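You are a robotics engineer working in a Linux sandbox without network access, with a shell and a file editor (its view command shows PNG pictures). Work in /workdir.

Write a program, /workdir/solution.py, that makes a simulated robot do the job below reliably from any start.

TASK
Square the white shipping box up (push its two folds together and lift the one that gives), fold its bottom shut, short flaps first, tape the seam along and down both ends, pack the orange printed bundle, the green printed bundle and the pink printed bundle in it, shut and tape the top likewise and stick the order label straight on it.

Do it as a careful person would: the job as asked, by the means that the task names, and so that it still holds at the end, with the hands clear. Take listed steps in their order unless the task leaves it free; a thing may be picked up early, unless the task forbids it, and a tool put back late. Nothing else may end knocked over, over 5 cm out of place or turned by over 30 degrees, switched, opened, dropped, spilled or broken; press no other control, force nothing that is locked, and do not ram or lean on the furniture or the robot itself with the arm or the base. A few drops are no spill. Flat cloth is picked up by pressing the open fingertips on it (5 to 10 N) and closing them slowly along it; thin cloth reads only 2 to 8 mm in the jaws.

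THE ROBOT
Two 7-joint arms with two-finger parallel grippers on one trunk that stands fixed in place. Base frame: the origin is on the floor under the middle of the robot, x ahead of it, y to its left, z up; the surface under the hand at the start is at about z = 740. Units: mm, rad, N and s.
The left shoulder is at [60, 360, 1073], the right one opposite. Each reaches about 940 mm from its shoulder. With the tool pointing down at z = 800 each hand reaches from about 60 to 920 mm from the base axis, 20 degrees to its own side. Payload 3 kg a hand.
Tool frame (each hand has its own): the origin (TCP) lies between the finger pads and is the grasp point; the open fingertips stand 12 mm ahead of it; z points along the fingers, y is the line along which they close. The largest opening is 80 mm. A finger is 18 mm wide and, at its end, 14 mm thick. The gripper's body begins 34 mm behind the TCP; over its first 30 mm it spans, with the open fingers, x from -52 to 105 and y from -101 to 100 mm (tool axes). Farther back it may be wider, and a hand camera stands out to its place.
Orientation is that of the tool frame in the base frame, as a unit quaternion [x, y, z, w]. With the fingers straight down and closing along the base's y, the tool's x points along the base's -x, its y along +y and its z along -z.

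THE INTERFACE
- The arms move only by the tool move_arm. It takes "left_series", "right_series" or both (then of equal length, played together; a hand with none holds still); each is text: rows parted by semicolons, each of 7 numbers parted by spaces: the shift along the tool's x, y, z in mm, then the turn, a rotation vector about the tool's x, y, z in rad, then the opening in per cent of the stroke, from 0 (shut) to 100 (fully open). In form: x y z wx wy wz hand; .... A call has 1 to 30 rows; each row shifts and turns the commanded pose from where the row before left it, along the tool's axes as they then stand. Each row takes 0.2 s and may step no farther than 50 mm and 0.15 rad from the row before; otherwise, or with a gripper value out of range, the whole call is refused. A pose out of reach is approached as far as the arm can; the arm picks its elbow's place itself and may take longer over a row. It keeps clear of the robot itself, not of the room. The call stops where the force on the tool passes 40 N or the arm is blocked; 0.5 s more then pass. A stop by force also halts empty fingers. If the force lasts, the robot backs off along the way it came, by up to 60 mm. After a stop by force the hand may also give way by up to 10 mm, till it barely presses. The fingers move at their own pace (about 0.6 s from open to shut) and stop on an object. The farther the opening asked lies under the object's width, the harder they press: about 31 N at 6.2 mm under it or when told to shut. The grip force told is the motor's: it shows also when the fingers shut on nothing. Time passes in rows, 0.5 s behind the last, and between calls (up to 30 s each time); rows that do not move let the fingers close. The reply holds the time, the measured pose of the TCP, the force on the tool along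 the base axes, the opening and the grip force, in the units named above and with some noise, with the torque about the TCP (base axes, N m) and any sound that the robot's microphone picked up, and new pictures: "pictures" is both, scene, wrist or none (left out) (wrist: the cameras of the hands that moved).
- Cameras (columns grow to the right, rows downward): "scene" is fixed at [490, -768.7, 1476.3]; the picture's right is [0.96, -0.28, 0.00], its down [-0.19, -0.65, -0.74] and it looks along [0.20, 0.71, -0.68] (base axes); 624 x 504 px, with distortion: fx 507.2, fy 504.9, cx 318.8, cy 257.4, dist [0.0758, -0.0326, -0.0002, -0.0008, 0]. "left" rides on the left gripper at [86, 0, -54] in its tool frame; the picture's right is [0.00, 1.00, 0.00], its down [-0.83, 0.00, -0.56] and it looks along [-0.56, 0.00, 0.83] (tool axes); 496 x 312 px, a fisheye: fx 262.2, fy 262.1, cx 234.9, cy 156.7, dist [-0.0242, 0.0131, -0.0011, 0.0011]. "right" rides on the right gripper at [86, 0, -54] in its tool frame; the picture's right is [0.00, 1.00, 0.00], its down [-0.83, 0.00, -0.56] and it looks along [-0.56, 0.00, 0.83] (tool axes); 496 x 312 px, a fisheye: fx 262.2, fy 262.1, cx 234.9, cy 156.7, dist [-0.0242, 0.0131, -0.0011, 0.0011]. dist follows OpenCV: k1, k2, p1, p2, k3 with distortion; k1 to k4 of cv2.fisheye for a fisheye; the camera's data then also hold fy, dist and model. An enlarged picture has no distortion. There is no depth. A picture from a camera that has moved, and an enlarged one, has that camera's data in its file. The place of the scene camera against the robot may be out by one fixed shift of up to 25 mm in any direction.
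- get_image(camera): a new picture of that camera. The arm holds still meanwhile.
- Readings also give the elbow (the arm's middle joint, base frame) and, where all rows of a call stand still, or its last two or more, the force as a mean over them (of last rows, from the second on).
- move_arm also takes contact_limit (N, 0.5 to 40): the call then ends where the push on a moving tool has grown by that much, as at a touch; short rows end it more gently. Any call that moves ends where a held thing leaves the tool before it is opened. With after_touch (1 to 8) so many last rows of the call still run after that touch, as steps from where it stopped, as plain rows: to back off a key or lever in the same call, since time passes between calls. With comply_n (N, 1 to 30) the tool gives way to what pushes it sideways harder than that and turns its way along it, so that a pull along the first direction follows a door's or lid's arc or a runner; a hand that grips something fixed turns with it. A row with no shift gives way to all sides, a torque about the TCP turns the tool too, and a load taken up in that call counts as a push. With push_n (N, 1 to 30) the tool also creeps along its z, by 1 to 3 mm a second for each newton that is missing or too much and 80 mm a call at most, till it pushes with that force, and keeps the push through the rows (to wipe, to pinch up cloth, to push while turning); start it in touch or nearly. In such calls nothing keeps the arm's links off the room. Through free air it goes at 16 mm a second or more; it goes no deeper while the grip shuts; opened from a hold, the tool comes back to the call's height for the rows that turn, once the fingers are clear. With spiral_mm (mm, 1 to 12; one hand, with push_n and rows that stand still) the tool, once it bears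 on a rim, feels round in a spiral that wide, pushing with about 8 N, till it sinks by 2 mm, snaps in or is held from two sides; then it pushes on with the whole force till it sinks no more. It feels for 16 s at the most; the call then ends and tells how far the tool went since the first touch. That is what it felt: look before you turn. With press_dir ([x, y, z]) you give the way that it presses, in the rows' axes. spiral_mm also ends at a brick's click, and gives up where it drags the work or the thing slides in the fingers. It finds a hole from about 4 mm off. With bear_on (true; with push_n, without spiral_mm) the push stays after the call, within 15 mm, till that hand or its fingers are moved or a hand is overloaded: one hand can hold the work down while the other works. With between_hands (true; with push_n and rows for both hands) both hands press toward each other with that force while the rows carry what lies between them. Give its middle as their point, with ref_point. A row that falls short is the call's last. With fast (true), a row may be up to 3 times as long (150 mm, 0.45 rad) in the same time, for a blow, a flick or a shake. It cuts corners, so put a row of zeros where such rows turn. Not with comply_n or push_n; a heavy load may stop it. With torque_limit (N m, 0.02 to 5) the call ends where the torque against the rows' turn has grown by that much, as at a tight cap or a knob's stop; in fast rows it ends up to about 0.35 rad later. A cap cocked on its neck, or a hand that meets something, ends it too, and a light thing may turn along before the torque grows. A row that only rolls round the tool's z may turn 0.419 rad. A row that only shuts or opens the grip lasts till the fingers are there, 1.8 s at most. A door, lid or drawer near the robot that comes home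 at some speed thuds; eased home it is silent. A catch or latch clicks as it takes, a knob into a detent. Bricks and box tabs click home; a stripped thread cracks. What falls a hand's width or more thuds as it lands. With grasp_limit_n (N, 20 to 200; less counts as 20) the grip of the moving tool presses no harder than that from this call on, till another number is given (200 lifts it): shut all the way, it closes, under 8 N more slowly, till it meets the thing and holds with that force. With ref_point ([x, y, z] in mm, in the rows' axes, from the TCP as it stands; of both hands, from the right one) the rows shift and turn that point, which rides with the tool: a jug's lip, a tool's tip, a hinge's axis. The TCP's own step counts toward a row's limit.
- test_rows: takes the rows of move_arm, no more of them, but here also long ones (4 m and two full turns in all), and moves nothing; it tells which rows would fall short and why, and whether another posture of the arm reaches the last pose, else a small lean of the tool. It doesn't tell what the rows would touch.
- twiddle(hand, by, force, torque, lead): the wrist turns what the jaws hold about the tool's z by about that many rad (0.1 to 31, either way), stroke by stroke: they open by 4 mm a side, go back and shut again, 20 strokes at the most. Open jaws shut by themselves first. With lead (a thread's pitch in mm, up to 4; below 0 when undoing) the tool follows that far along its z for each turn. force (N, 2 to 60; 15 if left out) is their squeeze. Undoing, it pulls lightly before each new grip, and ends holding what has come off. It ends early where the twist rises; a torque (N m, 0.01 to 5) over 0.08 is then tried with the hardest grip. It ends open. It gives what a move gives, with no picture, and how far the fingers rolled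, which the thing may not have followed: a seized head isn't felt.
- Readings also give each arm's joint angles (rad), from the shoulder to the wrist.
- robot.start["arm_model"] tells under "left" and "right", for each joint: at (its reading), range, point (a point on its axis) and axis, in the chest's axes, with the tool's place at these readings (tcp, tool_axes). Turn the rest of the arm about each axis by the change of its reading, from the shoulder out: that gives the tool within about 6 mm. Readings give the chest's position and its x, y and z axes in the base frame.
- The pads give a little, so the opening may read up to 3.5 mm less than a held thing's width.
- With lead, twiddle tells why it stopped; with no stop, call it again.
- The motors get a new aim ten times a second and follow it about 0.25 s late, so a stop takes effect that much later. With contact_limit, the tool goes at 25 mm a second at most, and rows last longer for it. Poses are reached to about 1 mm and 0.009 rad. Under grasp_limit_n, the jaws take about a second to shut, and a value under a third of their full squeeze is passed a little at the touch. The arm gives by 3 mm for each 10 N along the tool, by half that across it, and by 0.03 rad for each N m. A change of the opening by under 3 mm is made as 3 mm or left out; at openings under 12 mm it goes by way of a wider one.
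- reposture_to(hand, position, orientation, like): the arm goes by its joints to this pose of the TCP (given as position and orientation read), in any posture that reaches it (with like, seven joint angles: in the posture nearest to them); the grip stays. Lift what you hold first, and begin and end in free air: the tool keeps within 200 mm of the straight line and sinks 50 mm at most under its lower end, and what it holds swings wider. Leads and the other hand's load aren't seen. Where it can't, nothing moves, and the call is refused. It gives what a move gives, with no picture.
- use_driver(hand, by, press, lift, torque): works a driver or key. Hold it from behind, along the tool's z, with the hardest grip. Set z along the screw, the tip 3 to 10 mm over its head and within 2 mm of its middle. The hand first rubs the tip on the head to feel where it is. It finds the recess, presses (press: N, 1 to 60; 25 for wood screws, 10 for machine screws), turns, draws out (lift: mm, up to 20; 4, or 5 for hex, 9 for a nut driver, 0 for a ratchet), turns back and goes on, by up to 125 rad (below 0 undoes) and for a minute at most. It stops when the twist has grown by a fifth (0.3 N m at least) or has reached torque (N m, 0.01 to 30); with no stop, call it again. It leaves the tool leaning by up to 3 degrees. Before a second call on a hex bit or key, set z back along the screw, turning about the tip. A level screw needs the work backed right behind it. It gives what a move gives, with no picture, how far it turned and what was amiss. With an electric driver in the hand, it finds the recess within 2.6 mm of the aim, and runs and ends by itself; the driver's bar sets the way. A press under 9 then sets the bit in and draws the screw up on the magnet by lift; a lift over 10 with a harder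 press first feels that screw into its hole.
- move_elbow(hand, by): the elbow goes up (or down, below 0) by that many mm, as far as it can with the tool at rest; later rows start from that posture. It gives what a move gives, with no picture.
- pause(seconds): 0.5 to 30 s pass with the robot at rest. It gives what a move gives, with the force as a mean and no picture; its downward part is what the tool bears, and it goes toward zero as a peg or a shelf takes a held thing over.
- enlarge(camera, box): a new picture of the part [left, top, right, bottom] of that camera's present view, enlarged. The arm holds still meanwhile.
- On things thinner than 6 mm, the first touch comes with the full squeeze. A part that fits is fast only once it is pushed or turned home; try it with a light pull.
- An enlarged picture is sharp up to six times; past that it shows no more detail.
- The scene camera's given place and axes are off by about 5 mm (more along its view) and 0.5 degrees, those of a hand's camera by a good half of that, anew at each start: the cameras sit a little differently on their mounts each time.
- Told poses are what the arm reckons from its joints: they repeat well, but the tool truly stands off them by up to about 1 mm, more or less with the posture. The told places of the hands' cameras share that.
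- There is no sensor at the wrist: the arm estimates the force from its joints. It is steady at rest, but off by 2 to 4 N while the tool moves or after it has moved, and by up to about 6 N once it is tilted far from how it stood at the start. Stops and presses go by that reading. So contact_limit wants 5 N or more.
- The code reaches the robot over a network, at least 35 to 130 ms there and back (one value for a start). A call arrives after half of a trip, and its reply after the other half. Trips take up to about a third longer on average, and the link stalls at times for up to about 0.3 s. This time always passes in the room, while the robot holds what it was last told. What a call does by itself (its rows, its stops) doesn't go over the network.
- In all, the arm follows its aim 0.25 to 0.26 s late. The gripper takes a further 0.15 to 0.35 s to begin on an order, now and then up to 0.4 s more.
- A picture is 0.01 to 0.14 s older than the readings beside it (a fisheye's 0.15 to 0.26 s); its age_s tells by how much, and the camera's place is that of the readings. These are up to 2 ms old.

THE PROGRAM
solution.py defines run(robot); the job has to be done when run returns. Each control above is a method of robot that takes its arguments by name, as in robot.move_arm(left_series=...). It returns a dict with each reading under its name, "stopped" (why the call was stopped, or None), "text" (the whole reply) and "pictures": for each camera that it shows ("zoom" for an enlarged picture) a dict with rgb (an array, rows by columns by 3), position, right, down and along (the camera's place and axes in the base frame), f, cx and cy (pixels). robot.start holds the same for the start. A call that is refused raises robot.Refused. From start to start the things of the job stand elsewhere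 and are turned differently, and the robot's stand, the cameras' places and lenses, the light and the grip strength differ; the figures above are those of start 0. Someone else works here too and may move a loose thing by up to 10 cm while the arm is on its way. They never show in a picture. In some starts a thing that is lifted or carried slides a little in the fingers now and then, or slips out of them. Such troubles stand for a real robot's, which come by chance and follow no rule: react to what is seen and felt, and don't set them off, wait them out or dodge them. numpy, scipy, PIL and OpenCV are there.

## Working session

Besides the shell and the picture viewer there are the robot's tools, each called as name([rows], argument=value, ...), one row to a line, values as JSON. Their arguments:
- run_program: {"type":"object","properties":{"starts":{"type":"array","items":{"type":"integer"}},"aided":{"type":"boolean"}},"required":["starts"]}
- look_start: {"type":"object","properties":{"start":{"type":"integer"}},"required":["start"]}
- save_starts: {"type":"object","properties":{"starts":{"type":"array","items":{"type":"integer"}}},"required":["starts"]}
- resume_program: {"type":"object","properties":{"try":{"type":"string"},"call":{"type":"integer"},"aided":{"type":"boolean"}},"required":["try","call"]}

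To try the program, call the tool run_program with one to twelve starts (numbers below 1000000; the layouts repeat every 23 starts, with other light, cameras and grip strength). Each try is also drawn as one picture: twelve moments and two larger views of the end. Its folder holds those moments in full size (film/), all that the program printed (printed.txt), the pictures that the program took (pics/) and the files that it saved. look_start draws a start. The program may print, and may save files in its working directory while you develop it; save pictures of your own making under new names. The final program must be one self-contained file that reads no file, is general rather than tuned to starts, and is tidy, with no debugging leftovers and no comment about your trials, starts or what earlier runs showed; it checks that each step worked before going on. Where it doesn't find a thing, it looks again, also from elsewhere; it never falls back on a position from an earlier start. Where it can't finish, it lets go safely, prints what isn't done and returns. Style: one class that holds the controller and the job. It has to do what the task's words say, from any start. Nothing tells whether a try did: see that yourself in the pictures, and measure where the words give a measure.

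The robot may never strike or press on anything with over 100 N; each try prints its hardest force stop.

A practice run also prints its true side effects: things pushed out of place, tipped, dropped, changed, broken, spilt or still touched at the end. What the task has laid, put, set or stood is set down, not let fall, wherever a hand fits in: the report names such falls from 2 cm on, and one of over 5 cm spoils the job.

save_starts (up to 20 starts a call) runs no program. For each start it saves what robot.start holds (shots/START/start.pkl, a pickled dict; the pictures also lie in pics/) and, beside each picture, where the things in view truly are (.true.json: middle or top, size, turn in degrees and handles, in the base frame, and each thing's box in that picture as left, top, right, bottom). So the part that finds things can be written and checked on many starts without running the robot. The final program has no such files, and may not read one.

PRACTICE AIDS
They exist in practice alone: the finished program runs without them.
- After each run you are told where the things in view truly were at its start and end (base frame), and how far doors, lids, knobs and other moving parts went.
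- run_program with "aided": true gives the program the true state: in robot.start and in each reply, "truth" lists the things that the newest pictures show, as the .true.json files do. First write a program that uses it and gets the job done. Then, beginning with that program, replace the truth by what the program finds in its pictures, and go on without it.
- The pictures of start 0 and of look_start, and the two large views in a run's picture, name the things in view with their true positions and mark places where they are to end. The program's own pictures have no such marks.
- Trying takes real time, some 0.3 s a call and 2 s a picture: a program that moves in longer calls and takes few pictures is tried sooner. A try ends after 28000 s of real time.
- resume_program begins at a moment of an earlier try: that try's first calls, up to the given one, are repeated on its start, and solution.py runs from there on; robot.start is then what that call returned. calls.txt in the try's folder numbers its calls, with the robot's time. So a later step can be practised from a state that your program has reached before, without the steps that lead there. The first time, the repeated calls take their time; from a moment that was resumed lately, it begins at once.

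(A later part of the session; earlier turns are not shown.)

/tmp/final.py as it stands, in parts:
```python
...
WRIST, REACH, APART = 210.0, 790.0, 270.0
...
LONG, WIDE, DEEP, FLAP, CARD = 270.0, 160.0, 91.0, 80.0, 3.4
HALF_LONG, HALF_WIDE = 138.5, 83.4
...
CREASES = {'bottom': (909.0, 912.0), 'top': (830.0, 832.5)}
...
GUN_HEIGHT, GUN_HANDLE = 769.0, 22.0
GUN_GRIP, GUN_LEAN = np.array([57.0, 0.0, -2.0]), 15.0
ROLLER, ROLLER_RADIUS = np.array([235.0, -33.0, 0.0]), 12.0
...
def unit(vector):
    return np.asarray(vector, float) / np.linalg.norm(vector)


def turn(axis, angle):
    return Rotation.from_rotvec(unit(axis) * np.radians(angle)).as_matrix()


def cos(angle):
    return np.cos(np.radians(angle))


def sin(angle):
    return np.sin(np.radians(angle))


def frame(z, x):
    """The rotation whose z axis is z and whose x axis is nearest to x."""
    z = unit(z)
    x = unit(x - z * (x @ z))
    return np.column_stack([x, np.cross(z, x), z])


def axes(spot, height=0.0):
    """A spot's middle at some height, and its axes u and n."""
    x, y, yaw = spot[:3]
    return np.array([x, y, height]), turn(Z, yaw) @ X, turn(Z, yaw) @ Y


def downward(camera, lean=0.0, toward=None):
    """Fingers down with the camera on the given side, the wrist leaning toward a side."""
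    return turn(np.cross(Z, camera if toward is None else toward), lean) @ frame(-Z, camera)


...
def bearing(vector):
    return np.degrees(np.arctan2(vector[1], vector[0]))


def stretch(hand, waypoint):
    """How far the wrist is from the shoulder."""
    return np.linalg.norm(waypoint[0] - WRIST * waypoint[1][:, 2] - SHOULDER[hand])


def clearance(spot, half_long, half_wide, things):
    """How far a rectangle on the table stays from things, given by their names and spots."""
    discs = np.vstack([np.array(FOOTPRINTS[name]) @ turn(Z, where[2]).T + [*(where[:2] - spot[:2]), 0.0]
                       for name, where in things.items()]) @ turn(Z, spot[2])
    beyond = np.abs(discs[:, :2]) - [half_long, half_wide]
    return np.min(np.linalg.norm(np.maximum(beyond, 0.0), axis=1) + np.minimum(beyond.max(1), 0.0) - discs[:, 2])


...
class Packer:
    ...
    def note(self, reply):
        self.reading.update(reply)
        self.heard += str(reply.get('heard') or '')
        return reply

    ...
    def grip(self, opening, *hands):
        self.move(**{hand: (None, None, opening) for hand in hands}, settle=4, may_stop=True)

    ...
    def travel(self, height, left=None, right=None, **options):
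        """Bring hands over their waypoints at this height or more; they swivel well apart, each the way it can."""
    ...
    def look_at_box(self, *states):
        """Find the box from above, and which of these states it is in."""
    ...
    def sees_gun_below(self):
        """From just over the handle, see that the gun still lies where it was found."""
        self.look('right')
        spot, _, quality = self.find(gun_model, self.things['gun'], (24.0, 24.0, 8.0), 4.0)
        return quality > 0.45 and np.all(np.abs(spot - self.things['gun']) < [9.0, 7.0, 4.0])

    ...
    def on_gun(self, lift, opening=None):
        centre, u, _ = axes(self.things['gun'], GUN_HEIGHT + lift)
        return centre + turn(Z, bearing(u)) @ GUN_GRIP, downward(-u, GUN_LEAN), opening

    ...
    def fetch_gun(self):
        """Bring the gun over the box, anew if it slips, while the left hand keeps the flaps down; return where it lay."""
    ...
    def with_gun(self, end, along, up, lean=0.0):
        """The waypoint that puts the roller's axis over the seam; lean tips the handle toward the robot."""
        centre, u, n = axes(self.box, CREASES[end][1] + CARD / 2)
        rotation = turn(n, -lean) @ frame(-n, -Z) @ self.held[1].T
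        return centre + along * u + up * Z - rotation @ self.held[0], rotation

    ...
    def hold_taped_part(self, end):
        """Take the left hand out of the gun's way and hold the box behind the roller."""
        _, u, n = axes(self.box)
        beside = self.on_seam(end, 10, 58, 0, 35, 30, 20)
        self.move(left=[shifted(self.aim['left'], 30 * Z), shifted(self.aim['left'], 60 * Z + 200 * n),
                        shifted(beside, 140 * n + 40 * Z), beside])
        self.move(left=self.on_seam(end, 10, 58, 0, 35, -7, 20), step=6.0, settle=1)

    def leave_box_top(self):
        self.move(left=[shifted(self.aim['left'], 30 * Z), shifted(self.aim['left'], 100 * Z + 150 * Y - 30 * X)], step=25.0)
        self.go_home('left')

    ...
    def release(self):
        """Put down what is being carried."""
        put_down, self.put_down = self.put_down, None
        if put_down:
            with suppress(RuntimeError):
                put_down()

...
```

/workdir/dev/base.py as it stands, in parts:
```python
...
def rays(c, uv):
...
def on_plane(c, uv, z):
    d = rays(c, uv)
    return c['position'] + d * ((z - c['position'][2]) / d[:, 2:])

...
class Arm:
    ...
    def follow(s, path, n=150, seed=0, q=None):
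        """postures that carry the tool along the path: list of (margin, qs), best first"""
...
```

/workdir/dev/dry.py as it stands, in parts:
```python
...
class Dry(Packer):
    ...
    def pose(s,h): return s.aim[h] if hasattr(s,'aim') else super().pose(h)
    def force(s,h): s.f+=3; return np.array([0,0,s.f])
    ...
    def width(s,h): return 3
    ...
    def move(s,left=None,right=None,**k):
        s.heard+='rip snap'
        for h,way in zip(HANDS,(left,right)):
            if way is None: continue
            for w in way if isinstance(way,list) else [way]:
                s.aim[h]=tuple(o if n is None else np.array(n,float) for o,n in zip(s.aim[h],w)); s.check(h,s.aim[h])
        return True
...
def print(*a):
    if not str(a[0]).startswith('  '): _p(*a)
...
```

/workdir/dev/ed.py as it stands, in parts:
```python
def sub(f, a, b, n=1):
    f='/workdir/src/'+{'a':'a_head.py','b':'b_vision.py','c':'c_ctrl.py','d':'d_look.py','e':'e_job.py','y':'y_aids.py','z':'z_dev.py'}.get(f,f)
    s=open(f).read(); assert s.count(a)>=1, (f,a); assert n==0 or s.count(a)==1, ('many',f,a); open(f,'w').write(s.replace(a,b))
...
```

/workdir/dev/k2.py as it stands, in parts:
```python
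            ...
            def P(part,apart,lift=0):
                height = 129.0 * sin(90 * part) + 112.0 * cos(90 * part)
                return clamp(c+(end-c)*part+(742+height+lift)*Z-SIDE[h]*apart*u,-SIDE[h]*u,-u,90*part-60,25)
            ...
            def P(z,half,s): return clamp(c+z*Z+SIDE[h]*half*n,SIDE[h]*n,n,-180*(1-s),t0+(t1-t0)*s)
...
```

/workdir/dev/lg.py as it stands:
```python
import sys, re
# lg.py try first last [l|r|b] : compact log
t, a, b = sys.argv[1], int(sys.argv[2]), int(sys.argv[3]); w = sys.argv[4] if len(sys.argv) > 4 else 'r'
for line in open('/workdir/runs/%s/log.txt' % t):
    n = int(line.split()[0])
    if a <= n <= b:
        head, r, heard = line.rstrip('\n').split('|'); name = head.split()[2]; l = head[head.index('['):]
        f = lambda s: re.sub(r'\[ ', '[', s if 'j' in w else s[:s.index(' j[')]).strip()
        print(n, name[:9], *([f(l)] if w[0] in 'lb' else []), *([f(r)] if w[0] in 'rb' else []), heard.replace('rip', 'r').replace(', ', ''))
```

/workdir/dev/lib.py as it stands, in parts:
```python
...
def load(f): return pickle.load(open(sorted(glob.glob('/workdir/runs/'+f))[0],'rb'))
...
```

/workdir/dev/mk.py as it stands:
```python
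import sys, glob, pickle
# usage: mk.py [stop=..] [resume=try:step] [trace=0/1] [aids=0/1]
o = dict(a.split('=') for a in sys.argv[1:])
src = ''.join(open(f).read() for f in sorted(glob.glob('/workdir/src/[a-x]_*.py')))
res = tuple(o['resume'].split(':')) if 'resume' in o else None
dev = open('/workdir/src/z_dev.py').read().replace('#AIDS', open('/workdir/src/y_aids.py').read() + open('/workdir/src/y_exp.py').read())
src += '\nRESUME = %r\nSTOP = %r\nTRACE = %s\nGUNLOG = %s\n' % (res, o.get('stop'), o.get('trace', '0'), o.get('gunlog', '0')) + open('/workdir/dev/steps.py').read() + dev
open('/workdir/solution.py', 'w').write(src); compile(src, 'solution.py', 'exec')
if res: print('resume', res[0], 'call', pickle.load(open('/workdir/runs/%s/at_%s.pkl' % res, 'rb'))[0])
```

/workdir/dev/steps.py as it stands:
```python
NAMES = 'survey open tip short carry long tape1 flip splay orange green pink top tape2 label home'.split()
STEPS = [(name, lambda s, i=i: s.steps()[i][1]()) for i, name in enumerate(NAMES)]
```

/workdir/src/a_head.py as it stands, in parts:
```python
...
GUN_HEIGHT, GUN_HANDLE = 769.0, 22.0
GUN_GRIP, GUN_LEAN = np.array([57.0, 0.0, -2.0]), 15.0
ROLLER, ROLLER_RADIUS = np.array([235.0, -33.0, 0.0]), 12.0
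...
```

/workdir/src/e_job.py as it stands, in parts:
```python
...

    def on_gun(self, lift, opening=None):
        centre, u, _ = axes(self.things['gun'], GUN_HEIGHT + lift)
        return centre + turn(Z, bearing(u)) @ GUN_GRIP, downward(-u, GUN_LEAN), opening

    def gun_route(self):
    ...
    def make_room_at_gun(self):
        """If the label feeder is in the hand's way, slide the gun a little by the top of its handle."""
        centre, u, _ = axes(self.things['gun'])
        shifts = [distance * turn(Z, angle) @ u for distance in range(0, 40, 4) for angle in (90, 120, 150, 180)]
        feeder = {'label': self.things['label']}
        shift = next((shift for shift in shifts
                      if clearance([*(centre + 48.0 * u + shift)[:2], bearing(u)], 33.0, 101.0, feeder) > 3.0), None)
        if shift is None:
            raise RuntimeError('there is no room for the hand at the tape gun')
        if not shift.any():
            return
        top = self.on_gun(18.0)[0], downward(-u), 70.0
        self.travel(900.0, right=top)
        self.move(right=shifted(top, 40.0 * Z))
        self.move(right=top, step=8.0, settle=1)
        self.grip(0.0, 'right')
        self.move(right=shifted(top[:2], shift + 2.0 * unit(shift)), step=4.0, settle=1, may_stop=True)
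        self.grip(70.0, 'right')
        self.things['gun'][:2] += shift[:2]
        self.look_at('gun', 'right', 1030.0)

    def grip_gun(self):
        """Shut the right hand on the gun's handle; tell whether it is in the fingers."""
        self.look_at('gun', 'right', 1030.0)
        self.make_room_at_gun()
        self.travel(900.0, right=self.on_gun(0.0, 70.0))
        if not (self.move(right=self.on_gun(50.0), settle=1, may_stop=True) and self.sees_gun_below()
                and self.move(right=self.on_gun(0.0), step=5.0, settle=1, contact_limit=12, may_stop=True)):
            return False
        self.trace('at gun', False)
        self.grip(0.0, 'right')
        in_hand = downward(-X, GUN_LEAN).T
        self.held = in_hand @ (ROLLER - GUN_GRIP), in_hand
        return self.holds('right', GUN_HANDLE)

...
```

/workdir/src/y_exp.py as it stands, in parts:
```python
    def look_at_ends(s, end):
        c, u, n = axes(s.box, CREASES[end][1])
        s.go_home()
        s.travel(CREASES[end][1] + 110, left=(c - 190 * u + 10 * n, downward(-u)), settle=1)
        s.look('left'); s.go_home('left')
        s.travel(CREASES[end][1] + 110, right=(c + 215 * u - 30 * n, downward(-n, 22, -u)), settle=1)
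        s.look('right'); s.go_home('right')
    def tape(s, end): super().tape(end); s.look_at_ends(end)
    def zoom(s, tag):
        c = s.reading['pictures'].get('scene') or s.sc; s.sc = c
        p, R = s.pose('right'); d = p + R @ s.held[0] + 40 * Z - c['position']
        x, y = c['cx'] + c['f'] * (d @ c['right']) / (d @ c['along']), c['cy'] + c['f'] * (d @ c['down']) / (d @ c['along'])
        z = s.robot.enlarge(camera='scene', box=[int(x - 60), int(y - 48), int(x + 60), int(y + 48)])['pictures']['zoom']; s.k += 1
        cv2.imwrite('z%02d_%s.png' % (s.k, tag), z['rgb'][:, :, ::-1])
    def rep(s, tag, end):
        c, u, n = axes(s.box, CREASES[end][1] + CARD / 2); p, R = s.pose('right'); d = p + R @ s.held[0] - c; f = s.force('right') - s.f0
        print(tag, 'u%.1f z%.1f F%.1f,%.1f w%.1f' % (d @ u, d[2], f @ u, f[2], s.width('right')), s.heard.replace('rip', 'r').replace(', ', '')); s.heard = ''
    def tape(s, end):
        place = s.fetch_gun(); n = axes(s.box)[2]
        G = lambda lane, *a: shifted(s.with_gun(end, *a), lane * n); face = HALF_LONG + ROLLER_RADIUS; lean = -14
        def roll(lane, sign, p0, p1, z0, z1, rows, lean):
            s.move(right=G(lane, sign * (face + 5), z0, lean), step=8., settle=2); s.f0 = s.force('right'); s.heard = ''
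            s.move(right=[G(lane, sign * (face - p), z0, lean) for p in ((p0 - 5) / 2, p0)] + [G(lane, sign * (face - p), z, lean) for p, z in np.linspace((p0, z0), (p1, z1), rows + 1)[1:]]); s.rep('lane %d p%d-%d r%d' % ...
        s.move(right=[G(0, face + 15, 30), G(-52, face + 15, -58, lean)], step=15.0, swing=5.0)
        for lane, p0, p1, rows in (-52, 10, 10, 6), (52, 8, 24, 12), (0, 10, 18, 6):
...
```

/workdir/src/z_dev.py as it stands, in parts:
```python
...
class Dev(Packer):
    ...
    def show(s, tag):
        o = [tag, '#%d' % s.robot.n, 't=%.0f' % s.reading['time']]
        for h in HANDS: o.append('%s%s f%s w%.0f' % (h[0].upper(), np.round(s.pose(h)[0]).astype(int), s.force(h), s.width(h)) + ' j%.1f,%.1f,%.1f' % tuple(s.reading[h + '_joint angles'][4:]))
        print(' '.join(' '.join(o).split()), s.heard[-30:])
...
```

```bash
cd /workdir; sed -n 1,200p dev/base.py | grep -n "class Arm" ; sed -n '/class Arm/,$p' dev/base.py; grep -n "def " dev/base.py; grep -h "half shut v" runs/072_*/printed.txt | awk 'NR%3==0' | head -12
```

```text
175:class Arm:
class Arm:
    def __init__(s, start, h):
        m = start['arm_model'][h]
        s.h = h; s.q0 = np.array(m['at']); s.lo, s.hi = np.array(m['range']).T
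        s.pt = np.array(m['point']) + [0, 0, 1073.1]; s.ax = np.array([unit(a) for a in m['axis']])
        s.tcp = np.array(m['tcp']) + [0, 0, 1073.1]; s.R0 = Rot.from_matrix(np.array(m['tool_axes']).T).as_matrix()
        s.K = np.array([[[0, -a[2], a[1]], [a[2], 0, -a[0]], [-a[1], a[0], 0]] for a in s.ax]); s.K2 = s.K @ s.K
    def fk(s, q):
        """q: (n,7) -> p (n,3), R (n,3,3), joint points (n,7,3), axes (n,7,3)"""
        d = np.atleast_2d(q) - s.q0; n = len(d)
        R = np.tile(np.eye(3), (n, 1, 1)); t = np.zeros((n, 3)); P = []; A = []
        for i in range(7):
            P.append(R @ s.pt[i] + t); A.append(R @ s.ax[i])
            E = np.eye(3) + np.sin(d[:, i])[:, None, None] * s.K[i] + (1 - np.cos(d[:, i]))[:, None, None] * s.K2[i]
            R = R @ E; t = P[-1] - R @ s.pt[i]
        return R @ s.tcp + t, R @ s.R0, np.stack(P, 1), np.stack(A, 1)
    def margin(s, q): return np.minimum(q - s.lo, s.hi - q).min(-1)
    def ik(s, p, R, q, iters=40, center=0.):
        q = np.atleast_2d(q).astype(float).copy()
        for it in range(iters):
            fp, fR, P, A = s.fk(q)
            e = np.hstack([(p - fp) / 400, Rot.from_matrix(R @ fR.transpose(0, 2, 1)).as_rotvec()])
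            J = np.concatenate([np.cross(A, fp[:, None] - P) / 400, A], 2).transpose(0, 2, 1)
            Ji = J.transpose(0, 2, 1) @ np.linalg.inv(J @ J.transpose(0, 2, 1) + 1e-3 * np.eye(6))
            dq = (Ji @ e[..., None])[..., 0]
            if center and it < iters - 4:
                g = center * (np.exp(-(q - s.lo) / 0.25) - np.exp(-(s.hi - q) / 0.25))
                dq += g - (Ji @ (J @ g[..., None]))[..., 0]
            dq *= np.minimum(1, 0.4 / (np.abs(dq).max(1, keepdims=True) + 1e-9))
            q = np.clip(q + dq, s.lo, s.hi)
        fp, fR, P, A = s.fk(q)
        err = np.linalg.norm(p - fp, axis=1) + 200 * np.linalg.norm(Rot.from_matrix(R @ fR.transpose(0, 2, 1)).as_rotvec(), axis=1)
        return q, err
    def follow(s, path, n=150, seed=0, q=None):
        """postures that carry the tool along the path: list of (margin, qs), best first"""
        rng = np.random.default_rng(seed)
        q = rng.uniform(s.lo, s.hi, (n, 7)) if q is None else np.atleast_2d(q)
        q, err = s.ik(path[0][0], path[0][1], q, 50, 0.3)
        q = q[err < 2]; qs = [q]; ok = np.ones(len(q), bool)
        if not len(q): return []
        for w in path[1:]:
            q2, err = s.ik(w[0], w[1], q, 10, 0.1)
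            ok &= (err < 2) & (np.abs(q2 - q).max(1) < 0.8); q = q2; qs.append(q)
        qs = np.stack(qs, 1)[ok]
        out = []
        for Q in sorted(qs, key=lambda Q: -s.margin(Q).min()):
            if all(np.abs(Q[0] - o[1][0]).max() > 1.0 for o in out): out.append((s.margin(Q).min(), Q))
        return out
    def report(s, path, **k):
        res = s.follow(path, **k)
        if not res: print('   none')
        for m, Q in res[:5]:
            P = s.fk(Q)[2]
            print('   m=%.2f q0=%s q1=%s elbow=%s minz(elbow,wrist)=%.0f %.0f' % (m, np.array2string(Q[0], precision=2), np.array2string(Q[-1], precision=2), P[0, 3].round(), P[:, 3, 2].min(), P[:, 5, 2].min()))
        return res

def arms(b):
    if not hasattr(b, 'arm'):
        st = b.r.start if 'arm_model' in b.r.start else pickle.load(open('/workdir/shots/0/start.pkl', 'rb'))
        b.arm = {h: Arm(st, h) for h in ('left', 'right')}
    return b.arm

def enter(b, h, path, like=None):
    A = arms(b)[h]
    q = np.array(b.last[h + '_joint angles'])
    if like is None:
        res = A.follow(path)
        sg = 1 if h == 'left' else -1
        def score(r):
            P = A.fk(r[1])[2]
            return min(r[0], 0.45) - 0.05 * np.abs(r[1][0] - q).sum() + min(0, (sg * P[:, 3, 1]).min() - 200) / 500 + min(0, P[:, 3, 2].min() - 1100) / 500
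        like = max(res, key=score)[1][0]
    rep = b.repost(h, path[0][0], path[0][1], like)
    print('   enter', h, np.array2string(np.array(rep[h + '_joint angles']), precision=2), rep['stopped'] or '')

Z = np.array([0, 0, 1.])
def axes(g):
    g = np.radians(g); return np.array([np.cos(g), -np.sin(g), 0]), np.array([np.sin(g), np.cos(g), 0])
def boxpose(b):
    t = {t['name'].replace('white shipping box', '').strip(): t for t in b.rep['truth']}
    return t

class Gun:
    def __init__(s, c, g):
        s.c = np.array(c, float); s.u, s.n = axes(g); s.roller = np.array([-200, -33, 0.])
    def at(s, a, w, lam, off=0):
        R = rot(np.cross(Z, -s.u), lam) @ frame(s.n, x=Z)
        return (s.c + a * s.u + w * Z + off * s.n - R @ s.roller, R, 0)
    def show(s, b, tag):
        p = b.pos('right') + b.ori('right') @ s.roller - s.c; f = b.force('right')
        print(tag, 'roller u%.1f n%.1f w%.1f' % (p @ s.u, p @ s.n, p[2]), 'F u%.1f n%.1f z%.1f' % (f @ s.u, f @ s.n, f[2]), 'L', b.force('left'), b.last.get('stopped') or '', b.last.get('sound') or '')

def run(robot):
    b = Bot(robot)
    try: job(b, robot)
    except Fail as e: print('FAILED', e); snap(b, 'failed')

def squeeze(c, nrm, half, roll_axis, roll, t, g=75):
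    """open fingertips on the face whose outward normal is nrm; roll 0 = camera up"""
    Q = rot(roll_axis, roll); a = np.radians(t)
    R = Q @ frame(-np.cos(a) * nrm - np.sin(a) * Z, x=Z)
    return (np.array(c, float) + half * nrm - R @ [9 * np.clip(a * 8, -1, 1), 0, 12], R, g)
5:def unit(v):
9:def frame(z, y=None, x=None):
17:def rot(axis, deg):
25:    def __init__(s, robot):
31:    def pos(s, h): return np.array(s.last[h + '_position'], float)
32:    def ori(s, h): return Rot.from_quat(s.last[h + '_orientation']).as_matrix()
33:    def force(s, h): return np.array(s.last[h + '_contact_force'], float)
34:    def take(s, rep):
37:    def sync(s, *hands):
39:    def show(s, tag=''):
44:    def move(s, left=None, right=None, step=45., turn=0.14, hold=0, test=False, soft=False, **kw):
87:    def repost(s, h, p, R, like=None):
92:    def pic(s, cam, name=None, box=None):
99:    def look(s, h, target, dist, along, right=(0, 1, 0)):
105:def project(c, P):
120:def zoom(b, h, name, P, half):
126:def brief(truth):
134:def snap(b, tag, cam='scene'):
140:def rays(c, uv):
149:def on_plane(c, uv, z):
153:def triangulate(obs):
159:def ortho(c, origin, ex, ey, nx, ny):
164:def gun_truth(b, cam='scene'):
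169:def part(b, name):
176:    def __init__(s, start, h):
182:    def fk(s, q):
191:    def margin(s, q): return np.minimum(q - s.lo, s.hi - q).min(-1)
192:    def ik(s, p, R, q, iters=40, center=0.):
208:    def follow(s, path, n=150, seed=0, q=None):
223:    def report(s, path, **k):
231:def arms(b):
237:def enter(b, h, path, like=None):
243:        def score(r):
251:def axes(g):
253:def boxpose(b):
258:    def __init__(s, c, g):
260:    def at(s, a, w, lam, off=0):
263:    def show(s, b, tag):
267:def run(robot):
272:def squeeze(c, nrm, half, roll_axis, roll, t, g=75):
   half shut v9 0.88 0.42 [627.9 -15.  -89. ] d[0 0 1] c0 89.3 
   half shut v9 0.81 [657.  -59.2 -14.2] d[2 1 0] c0 89.5 
   half shut v8 0.95 0.54 [625.1 -12.  -90.6] d[ 0 -1  0] c0 89.8 
   half shut v9 0.90 [655.8   0.8 -10.2] d[1 1 0] c0 89.5 
   half shut v8 0.82 0.39 [625.4 -13.2 -90.8] d[ 1 -4  0] c0 89.6 
```

```bash
cd /workdir; python3 - <<'E'
import cv2, numpy as np
ims=[]
for s in (0,1,2,3,4,5,7,8,10,11,12,16):
    ims.append(cv2.resize(cv2.imread(f'shots/{s}/pics/000_scene.png'),(390,315)))
    cv2.putText(ims[-1],str(s),(5,20),0,0.7,(0,255,0),2)
cv2.imwrite('pics/m.png',np.vstack([np.hstack(ims[i:i+4]) for i in (0,4,8)]))
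E
```

```text
(no output)
```

View /workdir/pics/m.png

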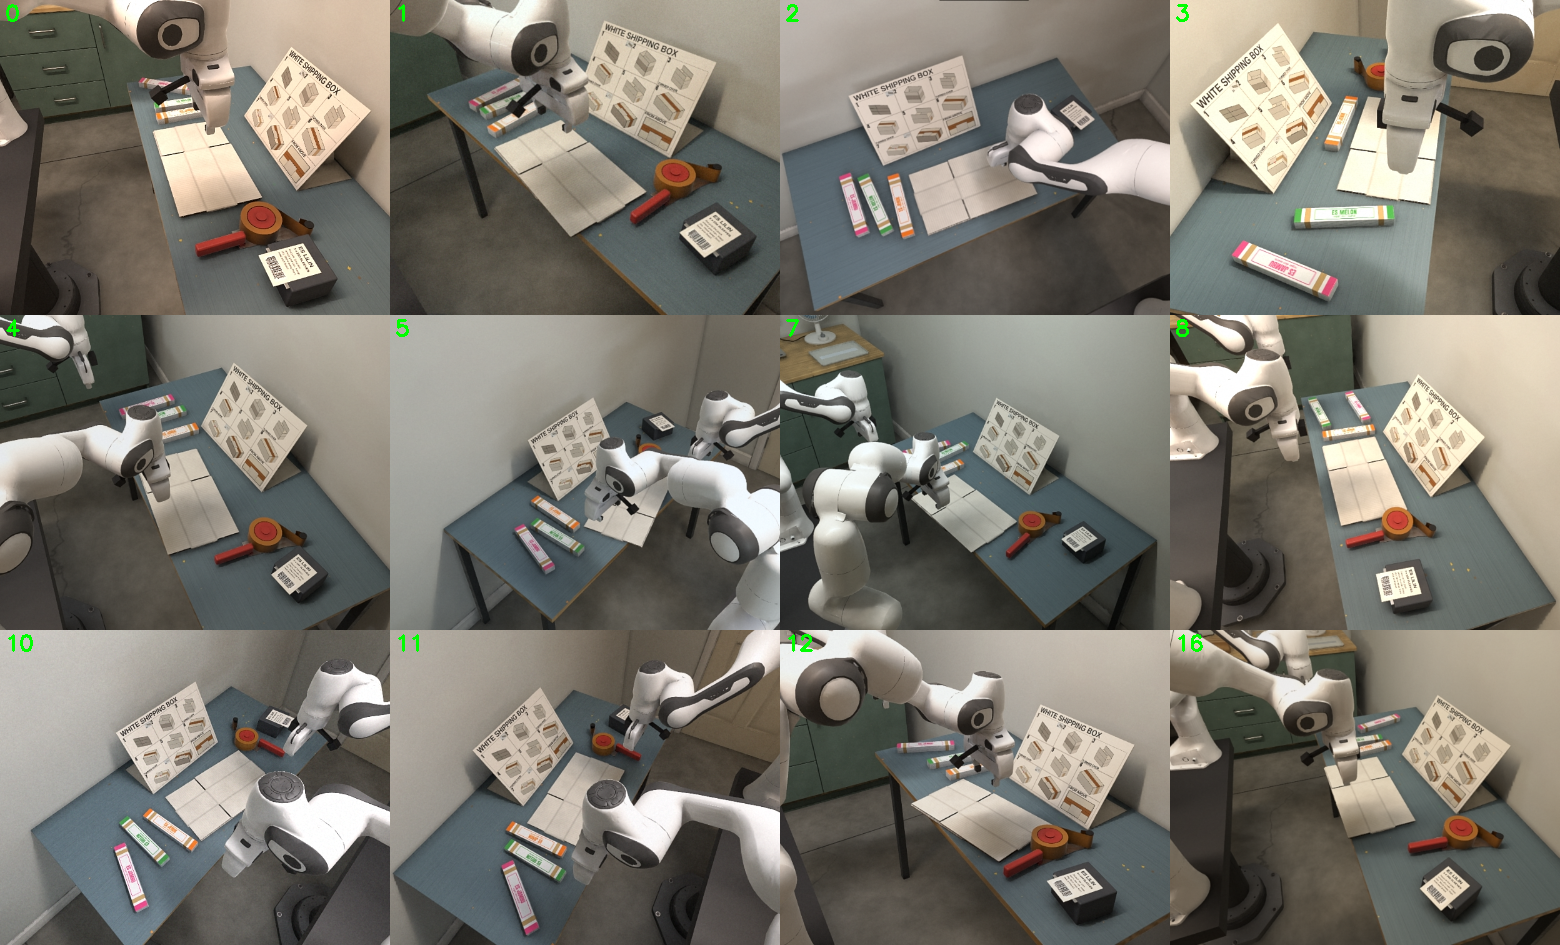

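```bash
cd /workdir; cat > dev/k5.py <<'E'
import sys; sys.path.insert(0,'dev')
from k2 import *
for s,pts in ((0,[(245,122),(297,190),(290,47),(369,112)]),(2,[(880-780,166),(980-780,128),(850-780,95),(963-780,57)]),(8,[(1385-1170,442-315),(1430-1170,496-315),(1418-1170,375-315),(1484-1170,428-315)]),(10,[(148,793-630),(218,741-630),(117,737-630),(195,682-630)]),(16,[(1403-1170,752-630),(1475-1170,809-630),(1437-1170,696-630),(1521-1170,746-630)])):
    c=pickle.load(open(f'shots/{s}/start.pkl','rb'))['pictures']['scene']; P=np.array(pts)*1.6
    b=B.on_plane(c,P[:2],740.); r=B.rays(c,P[2:]); e=unit(b[1]-b[0]); o=np.array(c['position'])
    t=[o+r[i]*((b[i]-o)@e)/(r[i]@e) for i in (0,1)]
    print(s,b.round(),np.round(t))
E
python3 dev/k5.py | tr '\n' ' ' | sed 's/ \+/ /g'; echo; grep -h "spread v\|bottom shut v" runs/072_*/printed.txt | awk '{$1=$1};1' | cut -c1-60 | awk 'NR%3==1'
```

```text
0 [[ 950. 173. 740.] [ 967. -210. 740.]] [[1087. 179. 1021.] [1121. -203. 994.]] 2 [[ 951. 278. 740.] [ 953. -161. 740.]] [[1212. 280. 888.] [1107. -160. 1009.]] 8 [[ 855. 172. 740.] [ 934. -175. 740.]] [[ 988. 203. 1046.] [1085. -141. 1033.]] 10 [[ 959. 292. 740.] [ 935. -150. 740.]] [[1073. 286. 1003.] [1097. -159. 989.]] 16 [[ 961. 123. 740.] [1080. -313. 740.]] [[1121. 166. 979.] [1215. -276. 979.]] 
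back [2.2 1. 0.7]; bottom shut v15 0.89 [ 657.8 -108.5 -17.7
spread v25 0.93 [ 655.8 -100.7 -19.4] d[0 0 0] c78
back [-2.4 1.4 0.2]; bottom shut v16 0.87 [657.5 -20.4 -12. 
spread v26 0.85 [657.5 -18.4 -12.4] d[0 0 0] c78
back [0. 1.6 0.2]; bottom shut v15 0.85 [657. 36.5 -7. ] d[2
spread v26 0.94 [655.2 35. -6.6] d[0 0 0] c77
spread v19 0.91 0.41 [658. 4.4 -10.6] d[-1 2 0] c76
spread v28 0.90 [657.3 7.1 -11.8] d[-1 -2 0] c76
spread v21 0.92 [683.6 -38.3 -15.2] d[ 0 4 -1] c77
spread v31 0.86 [682.4 -41.5 -14.6] d[-2 -4 1] c76
```

```bash
cd /workdir; python3 - <<'E'
src=open('src/y_exp.py').read()
head=src[:src.index("    def rep(s")]
head=head.replace("    def tape(s, end): super().tape(end); s.look_at_ends(end)\n","")
open('dev/y_exp_head.py','w').write(head+'''    def rep(s, tag, end):
        c, u, n = axes(s.box, CREASES[end][1] + CARD / 2); p, R = s.pose('right'); d = p + R @ s.held[0] - c; f = s.force('right') - s.f0; t = np.array(s.reading['right_ft_torque']) - s.t0
        print(tag, 'u%.1f z%.1f F%.1f,%.1f T%.2f w%.1f' % (d @ u, d[2], f @ u, f[2], t @ n, s.width('right')), s.heard.replace('rip', 'r').replace(', ', '')); s.heard = ''
    def zero(s): s.f0 = s.force('right'); s.t0 = np.array(s.reading['right_ft_torque']); s.heard = ''
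    def truly(s, end):
        s.T = {}; s.note(s.robot.get_image(camera='scene')); t = s.T.get('red tape gun')
        if t:
            p, R = s.pose('right'); Q = s.held[1].T @ R.T; h = Q @ (np.array(t['handles'][0]) - p) + GUN_GRIP; m = Q @ (np.array(t['centre']) - p) + GUN_GRIP
            a = bearing(m - h) - bearing([93, 18]); print('      tilt %.0f grip at' % a, (turn(Z, -a) @ (GUN_GRIP - h)).round(), 'pitch %.0f' % np.degrees((m - h)[2] / 95))
''')
open('src/y_exp.py','w').write(open('dev/y_exp_head.py').read()+'''    def tape(s, end):
        place = s.fetch_gun(); n = axes(s.box)[2]; face = HALF_LONG + ROLLER_RADIUS; lean = -8
        def G(along, up, lean, wind=0):
            p, R = s.with_gun(end, along, up, lean); return p, turn(n, -wind) @ R
        s.move(right=[G(face + 15, 30, 0), G(face + 15, -50, lean)], step=15.0, swing=5.0); s.truly(end)
        for wind in -5, -10, -15, -20, -26:
            s.move(right=G(face + 4, -50, lean), step=5., settle=2); s.zero()
            s.move(right=[G(face - 4, -50, lean), G(face - 4, -50, lean, wind)], step=4., swing=2., settle=2); s.rep('wind %d' % wind, end)
            s.move(right=G(face - 4, -10, lean, wind), step=3., settle=2); s.rep('   up', end); s.truly(end)
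            s.move(right=[G(face - 4, -10, lean), G(face + 8, -10, lean)], step=4., swing=2., settle=2); s.rep('   off', end); s.truly(end)
        raise RuntimeError('x')
''')
E
python3 dev/mk.py resume=072_start8:tape1
```

```text
resume 072_start8 call 84
```

resume_program(try="072_start8", call=84, aided=true)

```text
start 8: the program ran to its end; ended at 372 s after 45 calls; force stops 0; side effects: order box back bottom is still touched; order box front bottom is still touched; tape gun is still touched; picture: runs/076_start8/film.png
truly, at the start (base frame, mm): white shipping box middle [703.0, 70.0, 742.0], turned -90.0 degrees; orange printed bundle middle [714.0, 252.0, 754.0], turned -3.0 degrees; white shipping box inside top [663.0, 70.0, 823.0], turned -90.0 degrees; green printed bundle middle [603.0, 434.0, 754.0], turned 99.0 degrees; pink printed bundle middle [801.0, 433.0, 754.0], turned -82.0 degrees; order label middle [695.0, -482.0, 815.0], turned -95.0 degrees; white shipping box back bottom flap middle [617.0, -90.0, 751.0], turned to 0.0 degrees (shut 90.0, open 0.0); white shipping box right bottom flap middle [621.0, -145.0, 745.0], turned to -0.0 degrees (shut 90.0, open 0.0); white shipping box front bottom flap middle [617.0, 70.0, 742.0], turned to 0.0 degrees (shut 90.0, open 0.0); white shipping box back wall middle [703.0, -90.0, 751.0], turned to 178.0 degrees (shut 90.0, open 0.0); white shipping box left bottom flap middle [621.0, 125.0, 748.0], turned to 0.0 degrees (shut 90.0, open 0.0); white shipping box right wall middle [703.0, -145.0, 745.0], turned to 2.0 degrees (shut 90.0, open 0.0); white shipping box left wall middle [703.0, 125.0, 748.0], turned to 2.0 degrees (shut 90.0, open 0.0); white shipping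 box back top flap middle [789.0, -90.0, 751.0], turned to 0.0 degrees (shut 90.0, open 0.0); red tape gun middle [732.0, -285.0, 769.0], turned 0.0 degrees; white shipping box front top flap middle [789.0, 70.0, 742.0], turned to 0.0 degrees (shut 90.0, open 0.0)
truly, at the end (base frame, mm): white shipping box middle [630.0, -142.0, 866.0], turned -14.0 degrees; orange printed bundle middle [714.0, 252.0, 754.0], turned -3.0 degrees; white shipping box inside top [650.0, -62.0, 906.0], turned -14.0 degrees; green printed bundle middle [603.0, 434.0, 754.0], turned 99.0 degrees; pink printed bundle middle [801.0, 433.0, 754.0], turned -82.0 degrees; order label middle [695.0, -482.0, 815.0], turned -95.0 degrees; white shipping box left bottom flap middle [559.0, -41.0, 906.0], turned to 92.8 degrees (shut 90.0, open 0.0); white shipping box left wall middle [520.0, -29.0, 866.0], turned to 88.3 degrees (shut 90.0, open 0.0); red tape gun middle [869.0, -126.0, 1002.0], turned 173.0 degrees; white shipping box front bottom flap middle [640.0, -102.0, 912.0], turned to 90.4 degrees (shut 90.0, open 0.0); white shipping box back bottom flap middle [665.0, -24.0, 912.0], turned to 90.4 degrees (shut 90.0, open 0.0); white shipping box left top flap middle [520.0, -29.0, 784.0], turned to 0.0 degrees (shut 90.0, open 0.0); white shipping box back wall middle [674.0, 16.0, 866.0], turned to 91.7 degrees (shut 90.0, open 0.0); white shipping box front top flap middle [631.0, -140.0, 780.0], turned to 1.8 degrees (shut 90.0, open 0.0); white shipping box right bottom flap middle [746.0, -85.0, 905.0], turned to 94.5 degrees (shut 90.0, open 0.0); white shipping box right wall middle [785.0, -96.0, 866.0], turned to 88.3 degrees (shut 90.0, open 0.0)
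truly, parts that move: white shipping box back bottom flap turns from 90 (shut) to 0 (open) degrees: 0 at the start, 0 to 90.4 on the way, 90.4 at the end; white shipping box right bottom flap turns from 90 (shut) to 0 (open) degrees: -0 at the start, -0 to 94.6 on the way, 94.5 at the end; white shipping box front bottom flap turns from 90 (shut) to 0 (open) degrees: 0 at the start, 0 to 90.4 on the way, 90.4 at the end; white shipping box back wall turns from 90 (shut) to 0 (open) degrees: 178 at the start, 91.6 to 178 on the way, 91.7 at the end; white shipping box left bottom flap turns from 90 (shut) to 0 (open) degrees: 0 at the start, 0 to 92.9 on the way, 92.8 at the end; white shipping box right wall turns from 90 (shut) to 0 (open) degrees: 2 at the start, 2 to 88.4 on the way, 88.3 at the end; white shipping box left wall turns from 90 (shut) to 0 (open) degrees: 2 at the start, 2 to 88.4 on the way, 88.3 at the end; white shipping box back top flap turns from 90 (shut) to 0 (open) degrees: 0 at the start, 0 to 0 on the way, 0 at the end
== tape1 84
   gun v11 1.00 e[-1  0  0] 
 below 0.72 [ 1.5  1.  -0.6];      tilt -1 grip at [55.  1. -4.] pitch -2
wind -5 u138.4 z-46.1 F2.8,-0.3 T-0.77 w23.2 
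   up u137.5 z-6.4 F3.1,0.0 T-0.63 w23.6 r
      tilt 4 grip at [56.  0. -3.] pitch -2
   off u159.4 z-10.8 F-2.0,0.2 T-0.01 w22.0 
      tilt -0 grip at [54.  1. -4.] pitch -3
wind -10 u124.7 z-40.5 F3.7,0.5 T-0.78 w25.2 
   up u124.1 z-0.6 F3.6,-1.5 T-0.66 w25.2 r
      tilt 10 grip at [52.  0. -3.] pitch -2
   off u159.7 z-11.3 F-1.6,-0.4 T-0.10 w22.0 
      tilt -0 grip at [50.  0. -4.] pitch -2
wind -15 u111.5 z-32.8 F4.2,0.2 T-0.83 w27.2 
   up u110.5 z6.9 F4.2,-0.8 T-0.87 w27.2 r
      tilt 14 grip at [48.  0. -4.] pitch -1
   off u159.7 z-12.2 F-1.2,0.6 T-0.13 w22.0 
      tilt -1 grip at [44.  0. -5.] pitch -1
wind -20 u99.7 z-24.4 F5.0,-1.6 T-0.93 w29.6 
   up u99.2 z14.3 F3.9,-3.9 T-0.85 w29.6 r
      tilt 19 grip at [41. -0. -4.] pitch -1
   off u161.1 z-12.6 F-1.6,-1.7 T-0.06 w22.0 
      tilt -1 grip at [36. -0. -6.] pitch -0
wind -26 u86.6 z-13.5 F6.5,-0.5 T-1.19 w32.8 
   up u86.4 z25.5 F5.1,-1.8 T-0.96 w32.8 
      tilt 24 grip at [30. -0. -5.] pitch 0
   off u162.0 z-12.7 F-1.4,-0.7 T0.01 w22.0 
      tilt -0 grip at [24.  1. -6.] pitch 1
FAILED x [('<lambda>', 1425), ('tape', 1557)]
failed #128 t=372 L[541 -35 926] f[-1.3 0.8 12.2] w48 j-0.2,0.6,0.6 R[ 864 -116 1073] f[-3.2 -0.2 -6.3] w22 j1.2,1.1,1.4 
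      BOX[630, -142, 866] y-14 t90 Bw=92 bbf=90 fbf=90 ftf=2 lbf=93 ltf=0 lw=88 rtf=-0 rw=88
[[0.534, 0.353, 0.166, 2.032, -0.192, 0.642, 0.579], [-0.045, 0.895, 0.278, 1.063, 1.23, 1.089, 1.438]]
```

```bash
cd /workdir; cat > dev/k6.py <<'E'
import sys; sys.path.insert(0,'dev')
from k2 import *
def gun(sp,top,a,w,lean,gl,gx):
    c,u,n=axes(sp,top); G=turn(n,-lean)@frame(-n,-Z); R=G@downward(-X,gl)
    return c+a*u+w*Z-G@(ROLLER-[gx,0,-2]),R
for gl,gx in ((15,62),(5,63),(0,64),(-10,58)):
  for off in (41,33):
    o=[]
    for cx,cy in ((655,-110),(655,-50),(687,-50),(655,40),(687,30)):
        sp=(cx,cy,bearing([cx-60,cy+360])-off); t=[]
        for top in (913.7,835):
            far = next((lean for lean in range(-24, 12, 2) if stretch('right', gun(sp,top, 160, -45, lean,gl,gx)) < REACH), 99)
            best_=0
            for L in range(55,91,5):
                path=[gun(sp,top,*q,gl,gx) for q in [(120,10,0),(0,10,0),(-40,10,10),(-80,10,25),(-120,10,40),(-145,10,52),(-150,-10,(52+L)/2),(-150,-20,L),(-150,-45,L)]]
                r=A['right'].follow(path,q=np.array([0.2,0.24,-0.26,2.03,1.96,1.2,0.84])+np.random.default_rng(0).normal(0,.1,(3,7)))
                if not r or r[0][0]<0.15: break
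                best_=L; q=r[0][1][-1]
            t.append('%d/%d'%(far,best_))
        o.append(' '.join(t))
    print(gl,off,' | '.join(o),q)
E
python3 dev/k6.py; python3 dev/lg.py 074_start8 125 133 rj | cut -c1-170
```

```text
15 41 -20/55 -18/0 | -12/55 -12/55 | -6/60 -4/55 | -2/60 0/60 | 4/60 4/60 [ 0.61  0.29  0.17  2.52  2.69  1.11 -0.96]
15 33 -10/55 -8/60 | -4/70 -2/90 | 4/90 4/90 | 8/90 8/90 | 99/0 99/0 [ 0.55  0.56  0.13  2.64  2.48  1.57 -1.66]
5 41 -24/90 -22/90 | -16/90 -14/90 | -8/90 -6/90 | -2/90 0/90 | 4/90 6/90 [ 0.56  0.61  0.17  2.47  2.52  1.46 -1.61]
5 33 -12/60 -10/90 | -4/90 -2/90 | 4/90 6/90 | 8/90 10/90 | 99/0 99/0 [ 0.51  0.57  0.11  2.57  2.24  1.52 -1.61]
0 41 -24/90 -24/90 | -18/90 -14/90 | -8/90 -6/90 | -2/90 0/90 | 4/90 8/90 [ 0.53  0.62  0.17  2.44  2.39  1.44 -1.58]
0 33 -14/65 -10/90 | -4/90 -2/90 | 4/90 6/90 | 10/90 99/90 | 99/0 99/0 [ 0.48  0.58  0.11  2.53  2.12  1.5  -1.58]
-10 41 -24/90 -24/90 | -20/90 -16/90 | -8/90 -4/90 | -2/90 2/90 | 6/90 10/90 [ 0.47  0.64  0.18  2.38  2.16  1.41 -1.52]
-10 33 -16/90 -10/90 | -6/90 0/90 | 6/90 10/90 | 99/90 99/90 | 99/0 99/0 [ 0.43  0.6   0.13  2.46  1.91  1.48 -1.52]
126 tape [382 5 1027] f[-3.9 -0.3 -5. ] w22 j[0.1 -0.3 0.7 2.8 2.7 0.9 -0.5]  
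127 tape [384 4 1020] f[-5.5 0.4 -4.6] w22 j[0.1 -0.3 0.7 2.8 2.7 0.9 -0.5]  
128 tape [387 4 1012] f[-6. 0.6 -3.8] w22 j[0.1 -0.3 0.7 2.8 2.7 1. -0.6]  
129 tape [389 3 1004] f[-5.2 0.2 -4.4] w23 j[0. -0.2 0.7 2.8 2.7 1. -0.6]  
130 tape [390 3 996] f[-5.8 1. -4. ] w23 j[0. -0.2 0.7 2.8 2.7 1. -0.6]  
131 look [390 3 996] f[-5.8 1. -4. ] w23 j[0. -0.2 0.7 2.8 2.7 1. -0.6]  
133 tape [398 1 1006] f[-4.1 0.6 -6. ] w23 j[0. -0.2 0.7 2.7 2.6 1. -0.5]  
```

```bash
cd /workdir; cp -r src /tmp/src_ctx_before_H; cat dev/ed.py; grep -n "GUN_GRIP\|GUN_LEAN\|on_gun" src/d_look.py src/b_vision.py; sed -n '/def sees_gun_below/,/^$/p;/def sees_tape/,/^$/p;/def look_at_held_flaps/,/^$/p' src/d_look.py; cat dev/ends.py
```

```text
def sub(f, a, b, n=1):
    f='/workdir/src/'+{'a':'a_head.py','b':'b_vision.py','c':'c_ctrl.py','d':'d_look.py','e':'e_job.py','y':'y_aids.py','z':'z_dev.py'}.get(f,f)
    s=open(f).read(); assert s.count(a)>=1, (f,a); assert n==0 or s.count(a)==1, ('many',f,a); open(f,'w').write(s.replace(a,b))
def cut(f, a, b, new):
    f='/workdir/src/'+{'a':'a_head.py','b':'b_vision.py','c':'c_ctrl.py','d':'d_look.py','e':'e_job.py','y':'y_aids.py','z':'z_dev.py'}.get(f,f)
    s=open(f).read(); assert s.count(a)==1,(a,s.count(a)); i=s.index(a); j=s.index(b,i+1) if b else len(s); open(f,'w').write(s[:i]+new+s[j:])
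    def look_at_held_flaps(self, end):
        """See that the long flaps lie shut under the left hand, and where the box now stands."""
        centre, u, n = axes(self.box, CREASES[end][1] + 190.0)
        self.move(right=(centre + 55.0 * u - 85.0 * n, downward(-n)), settle=1)
        self.look('right')
        spot, _, quality = self.find(shut_model, self.box, (25.0, 25.0, 8.0), 6.0, (CREASES[end][1] + CARD / 2, 0.0))
        self.log('held flaps', quality, spot - self.box)
        if quality < 0.45:
            raise RuntimeError('the long flaps are not shut')
        self.box = spot

    def sees_gun_below(self):
        """From just over the handle, see that the gun still lies where it was found."""
        self.look('right')
        spot, _, quality = self.find(gun_model, self.things['gun'], (24.0, 24.0, 8.0), 4.0)
        self.log('below', quality, spot - self.things['gun'])
        return quality > 0.45 and np.all(np.abs(spot - self.things['gun']) < [9.0, 7.0, 4.0])

    def sees_tape(self, end):
        quality = self.find(tape_model, self.box, (0.0, 12.0, 4.0), 4.0, (CREASES[end][1] + CARD / 2, 0.0))[2]
        self.log('tape', quality)
        return quality > 0.75

from lib import *
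ims=[]
for run in sys.argv[1:]:
    for f in sorted(glob.glob('/workdir/runs/%s/v*ends.pkl'%run)):
        d=pickle.load(open(f,'rb')); (h,c),=d['pictures'].items(); top=913.7 if int(f.split('/v')[-1][:2])<27 else 834.5
        o,u,n=axes(d['box'],top); s=-1 if h=='left' else 1; k=1.3
        a=np.arange(-85,85,1/k); b=np.arange(15,-100,-1/k)
        x,y=project(c,o+s*137.5*u+a[None,:,None]*n+b[:,None,None]*Z)
        im=np.ascontiguousarray(cv2.remap(c['rgb'],x.astype(np.float32),y.astype(np.float32),cv2.INTER_CUBIC)[:,:,::-1])
        for z in range(0,100,10): cv2.line(im,(0,int((15+z)*k)),(12 if z%50==0 else 5,int((15+z)*k)),(0,255,255),1)
        cv2.putText(im,'%s %s %s'%(run.split('start')[1],'bot' if top>900 else 'top','near' if s<0 else 'far'),(14,10),0,0.4,(255,0,0),1); ims.append(im)
mont(ims,8)
```

```bash
cd /workdir/dev; cat > /tmp/e.py <<'E'
from ed import *
sub('a',"GUN_GRIP, GUN_LEAN = np.array([57.0, 0.0, -2.0]), 15.0","GUN_GRIP, GUN_LEAN = np.array([65.0, 0.0, 1.0]), 5.0")
sub('e','''    def on_gun(self, lift, opening=None):
        centre, u, _ = axes(self.things['gun'], GUN_HEIGHT + lift)
        return centre + turn(Z, bearing(u)) @ GUN_GRIP, downward(-u, GUN_LEAN), opening
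''','''    def on_gun(self, lift, opening=None, back=0.0):
        centre, u, _ = axes(self.things['gun'], GUN_HEIGHT + lift)
        return centre + turn(Z, bearing(u)) @ GUN_GRIP - back * u, downward(-u, GUN_LEAN), opening
''')
sub('e',"clearance([*(centre + 48.0 * u + shift)[:2], bearing(u)], 33.0, 101.0, feeder)","clearance([*(centre + 59.0 * u + shift)[:2], bearing(u)], 39.0, 101.0, feeder)")
sub('e',"top = self.on_gun(18.0)[0], downward(-u), 70.0","top = self.on_gun(15.0, back=8.0)[0], downward(-u), 70.0")
sub('e','''        self.travel(900.0, right=self.on_gun(0.0, 70.0))
        if not (self.move(right=self.on_gun(50.0), settle=1, may_stop=True) and self.sees_gun_below()
                and self.move(right=self.on_gun(0.0), step=5.0, settle=1, contact_limit=12, may_stop=True)):
            return False
''','''        self.travel(900.0, right=self.on_gun(0.0, 70.0, 9.0))
        if not (self.move(right=self.on_gun(50.0, back=9.0), settle=1, may_stop=True) and self.sees_gun_below()
                and self.move(right=self.on_gun(0.0, back=9.0), step=5.0, settle=1, contact_limit=12, may_stop=True)):
            return False
        self.grip(36.0, 'right')
        self.move(right=self.on_gun(0.0, back=-4.0), step=2.0, settle=1, may_stop=True)
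''')
open('/workdir/src/y_exp.py','w').write(open('/workdir/dev/y_exp_head.py').read()+'''    def tape(s, end):
        place = s.fetch_gun(); n = axes(s.box)[2]; face = HALF_LONG + ROLLER_RADIUS; lean = 0
        G = partial(s.with_gun, end)
        s.move(right=[G(face + 15, 30, 0), G(face + 15, -56, lean)], step=15.0, swing=5.0); s.truly(end)
        s.move(right=G(face + 4, -56, lean), step=5., settle=2); s.zero()
        for p in 3, 6, 9, 12:
            s.move(right=G(face - p, -56, lean), step=3., settle=2); s.rep('push %d' % p, end)
        s.move(right=G(face - p, -10, lean), step=3., settle=2); s.rep('   up', end); s.truly(end)
        s.move(right=[G(face - 8, 0, 0), G(face - 6, 14, 0), G(HALF_LONG - 10, 16, 0)], step=3., settle=2); s.rep('over', end); s.truly(end); s.zero()
        for height in np.arange(14.5, 3.0, -1.5):
            s.move(right=G(HALF_LONG - 10, height), settle=2)
            if s.force('right')[2] - s.f0[2] > 7.0: break
        s.rep('top %.1f' % height, end)
        s.move(right=G(75, height, -6), step=8.0, swing=2.0); s.rep('mid', end)
        s.hold_taped_part(end)
        s.move(right=[G(along, height - lean / 25, lean) for along, lean in ((0, 0), (-40, 10), (-80, 20), (-HALF_LONG + 5, 30))], step=8.0, settle=2); s.rep('edge', end); s.truly(end)
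        s.move(right=[G(-HALF_LONG - 10 * sin(o), height - 13 + 12 * cos(o), 30 + o * 5 / 9) for o in range(15, 91, 15)], step=12.0, swing=4., settle=2); s.rep('round', end); s.truly(end); s.show('j')
        for z in -20, -38, -56:
            s.move(right=G(-face + 5, z, 80), step=3., settle=2); s.rep('near', end)
        s.truly(end); print(s.reading['right_joint angles'])
        for lean in 60, 48, 42, 37, 32:
            blade = max(ROLLER_RADIUS, 26 * cos(lean) - 11 * sin(lean))
            s.move(right=G(-HALF_LONG + 3 - blade, -56, lean), step=10.0, swing=3.0, settle=2); cut = 'snap' in s.heard; s.rep('cut %d' % lean, end)
            if cut: break
        s.move(right=G(-face - 50, -56, lean), step=5.0)
        s.leave_box_top()
        s.move(right=[G(-face - 50, 60, lean), G(-100, 70, 15)], step=15.0, swing=5.0); s.rep('away', end); s.truly(end)
        s.release(); s.look_at_box('bottom shut'); s.look_at_ends(end)
        raise RuntimeError('x')
''')
E
python3 /tmp/e.py 2>&1 || PYTHONPATH=. python3 /tmp/e.py; cd ..; python3 dev/mk.py resume=072_start8:tape1
```

```text
Traceback (most recent call last):
  File "/tmp/e.py", line 1, in <module>
    from ed import *
ModuleNotFoundError: No module named 'ed'
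resume 072_start8 call 84
```

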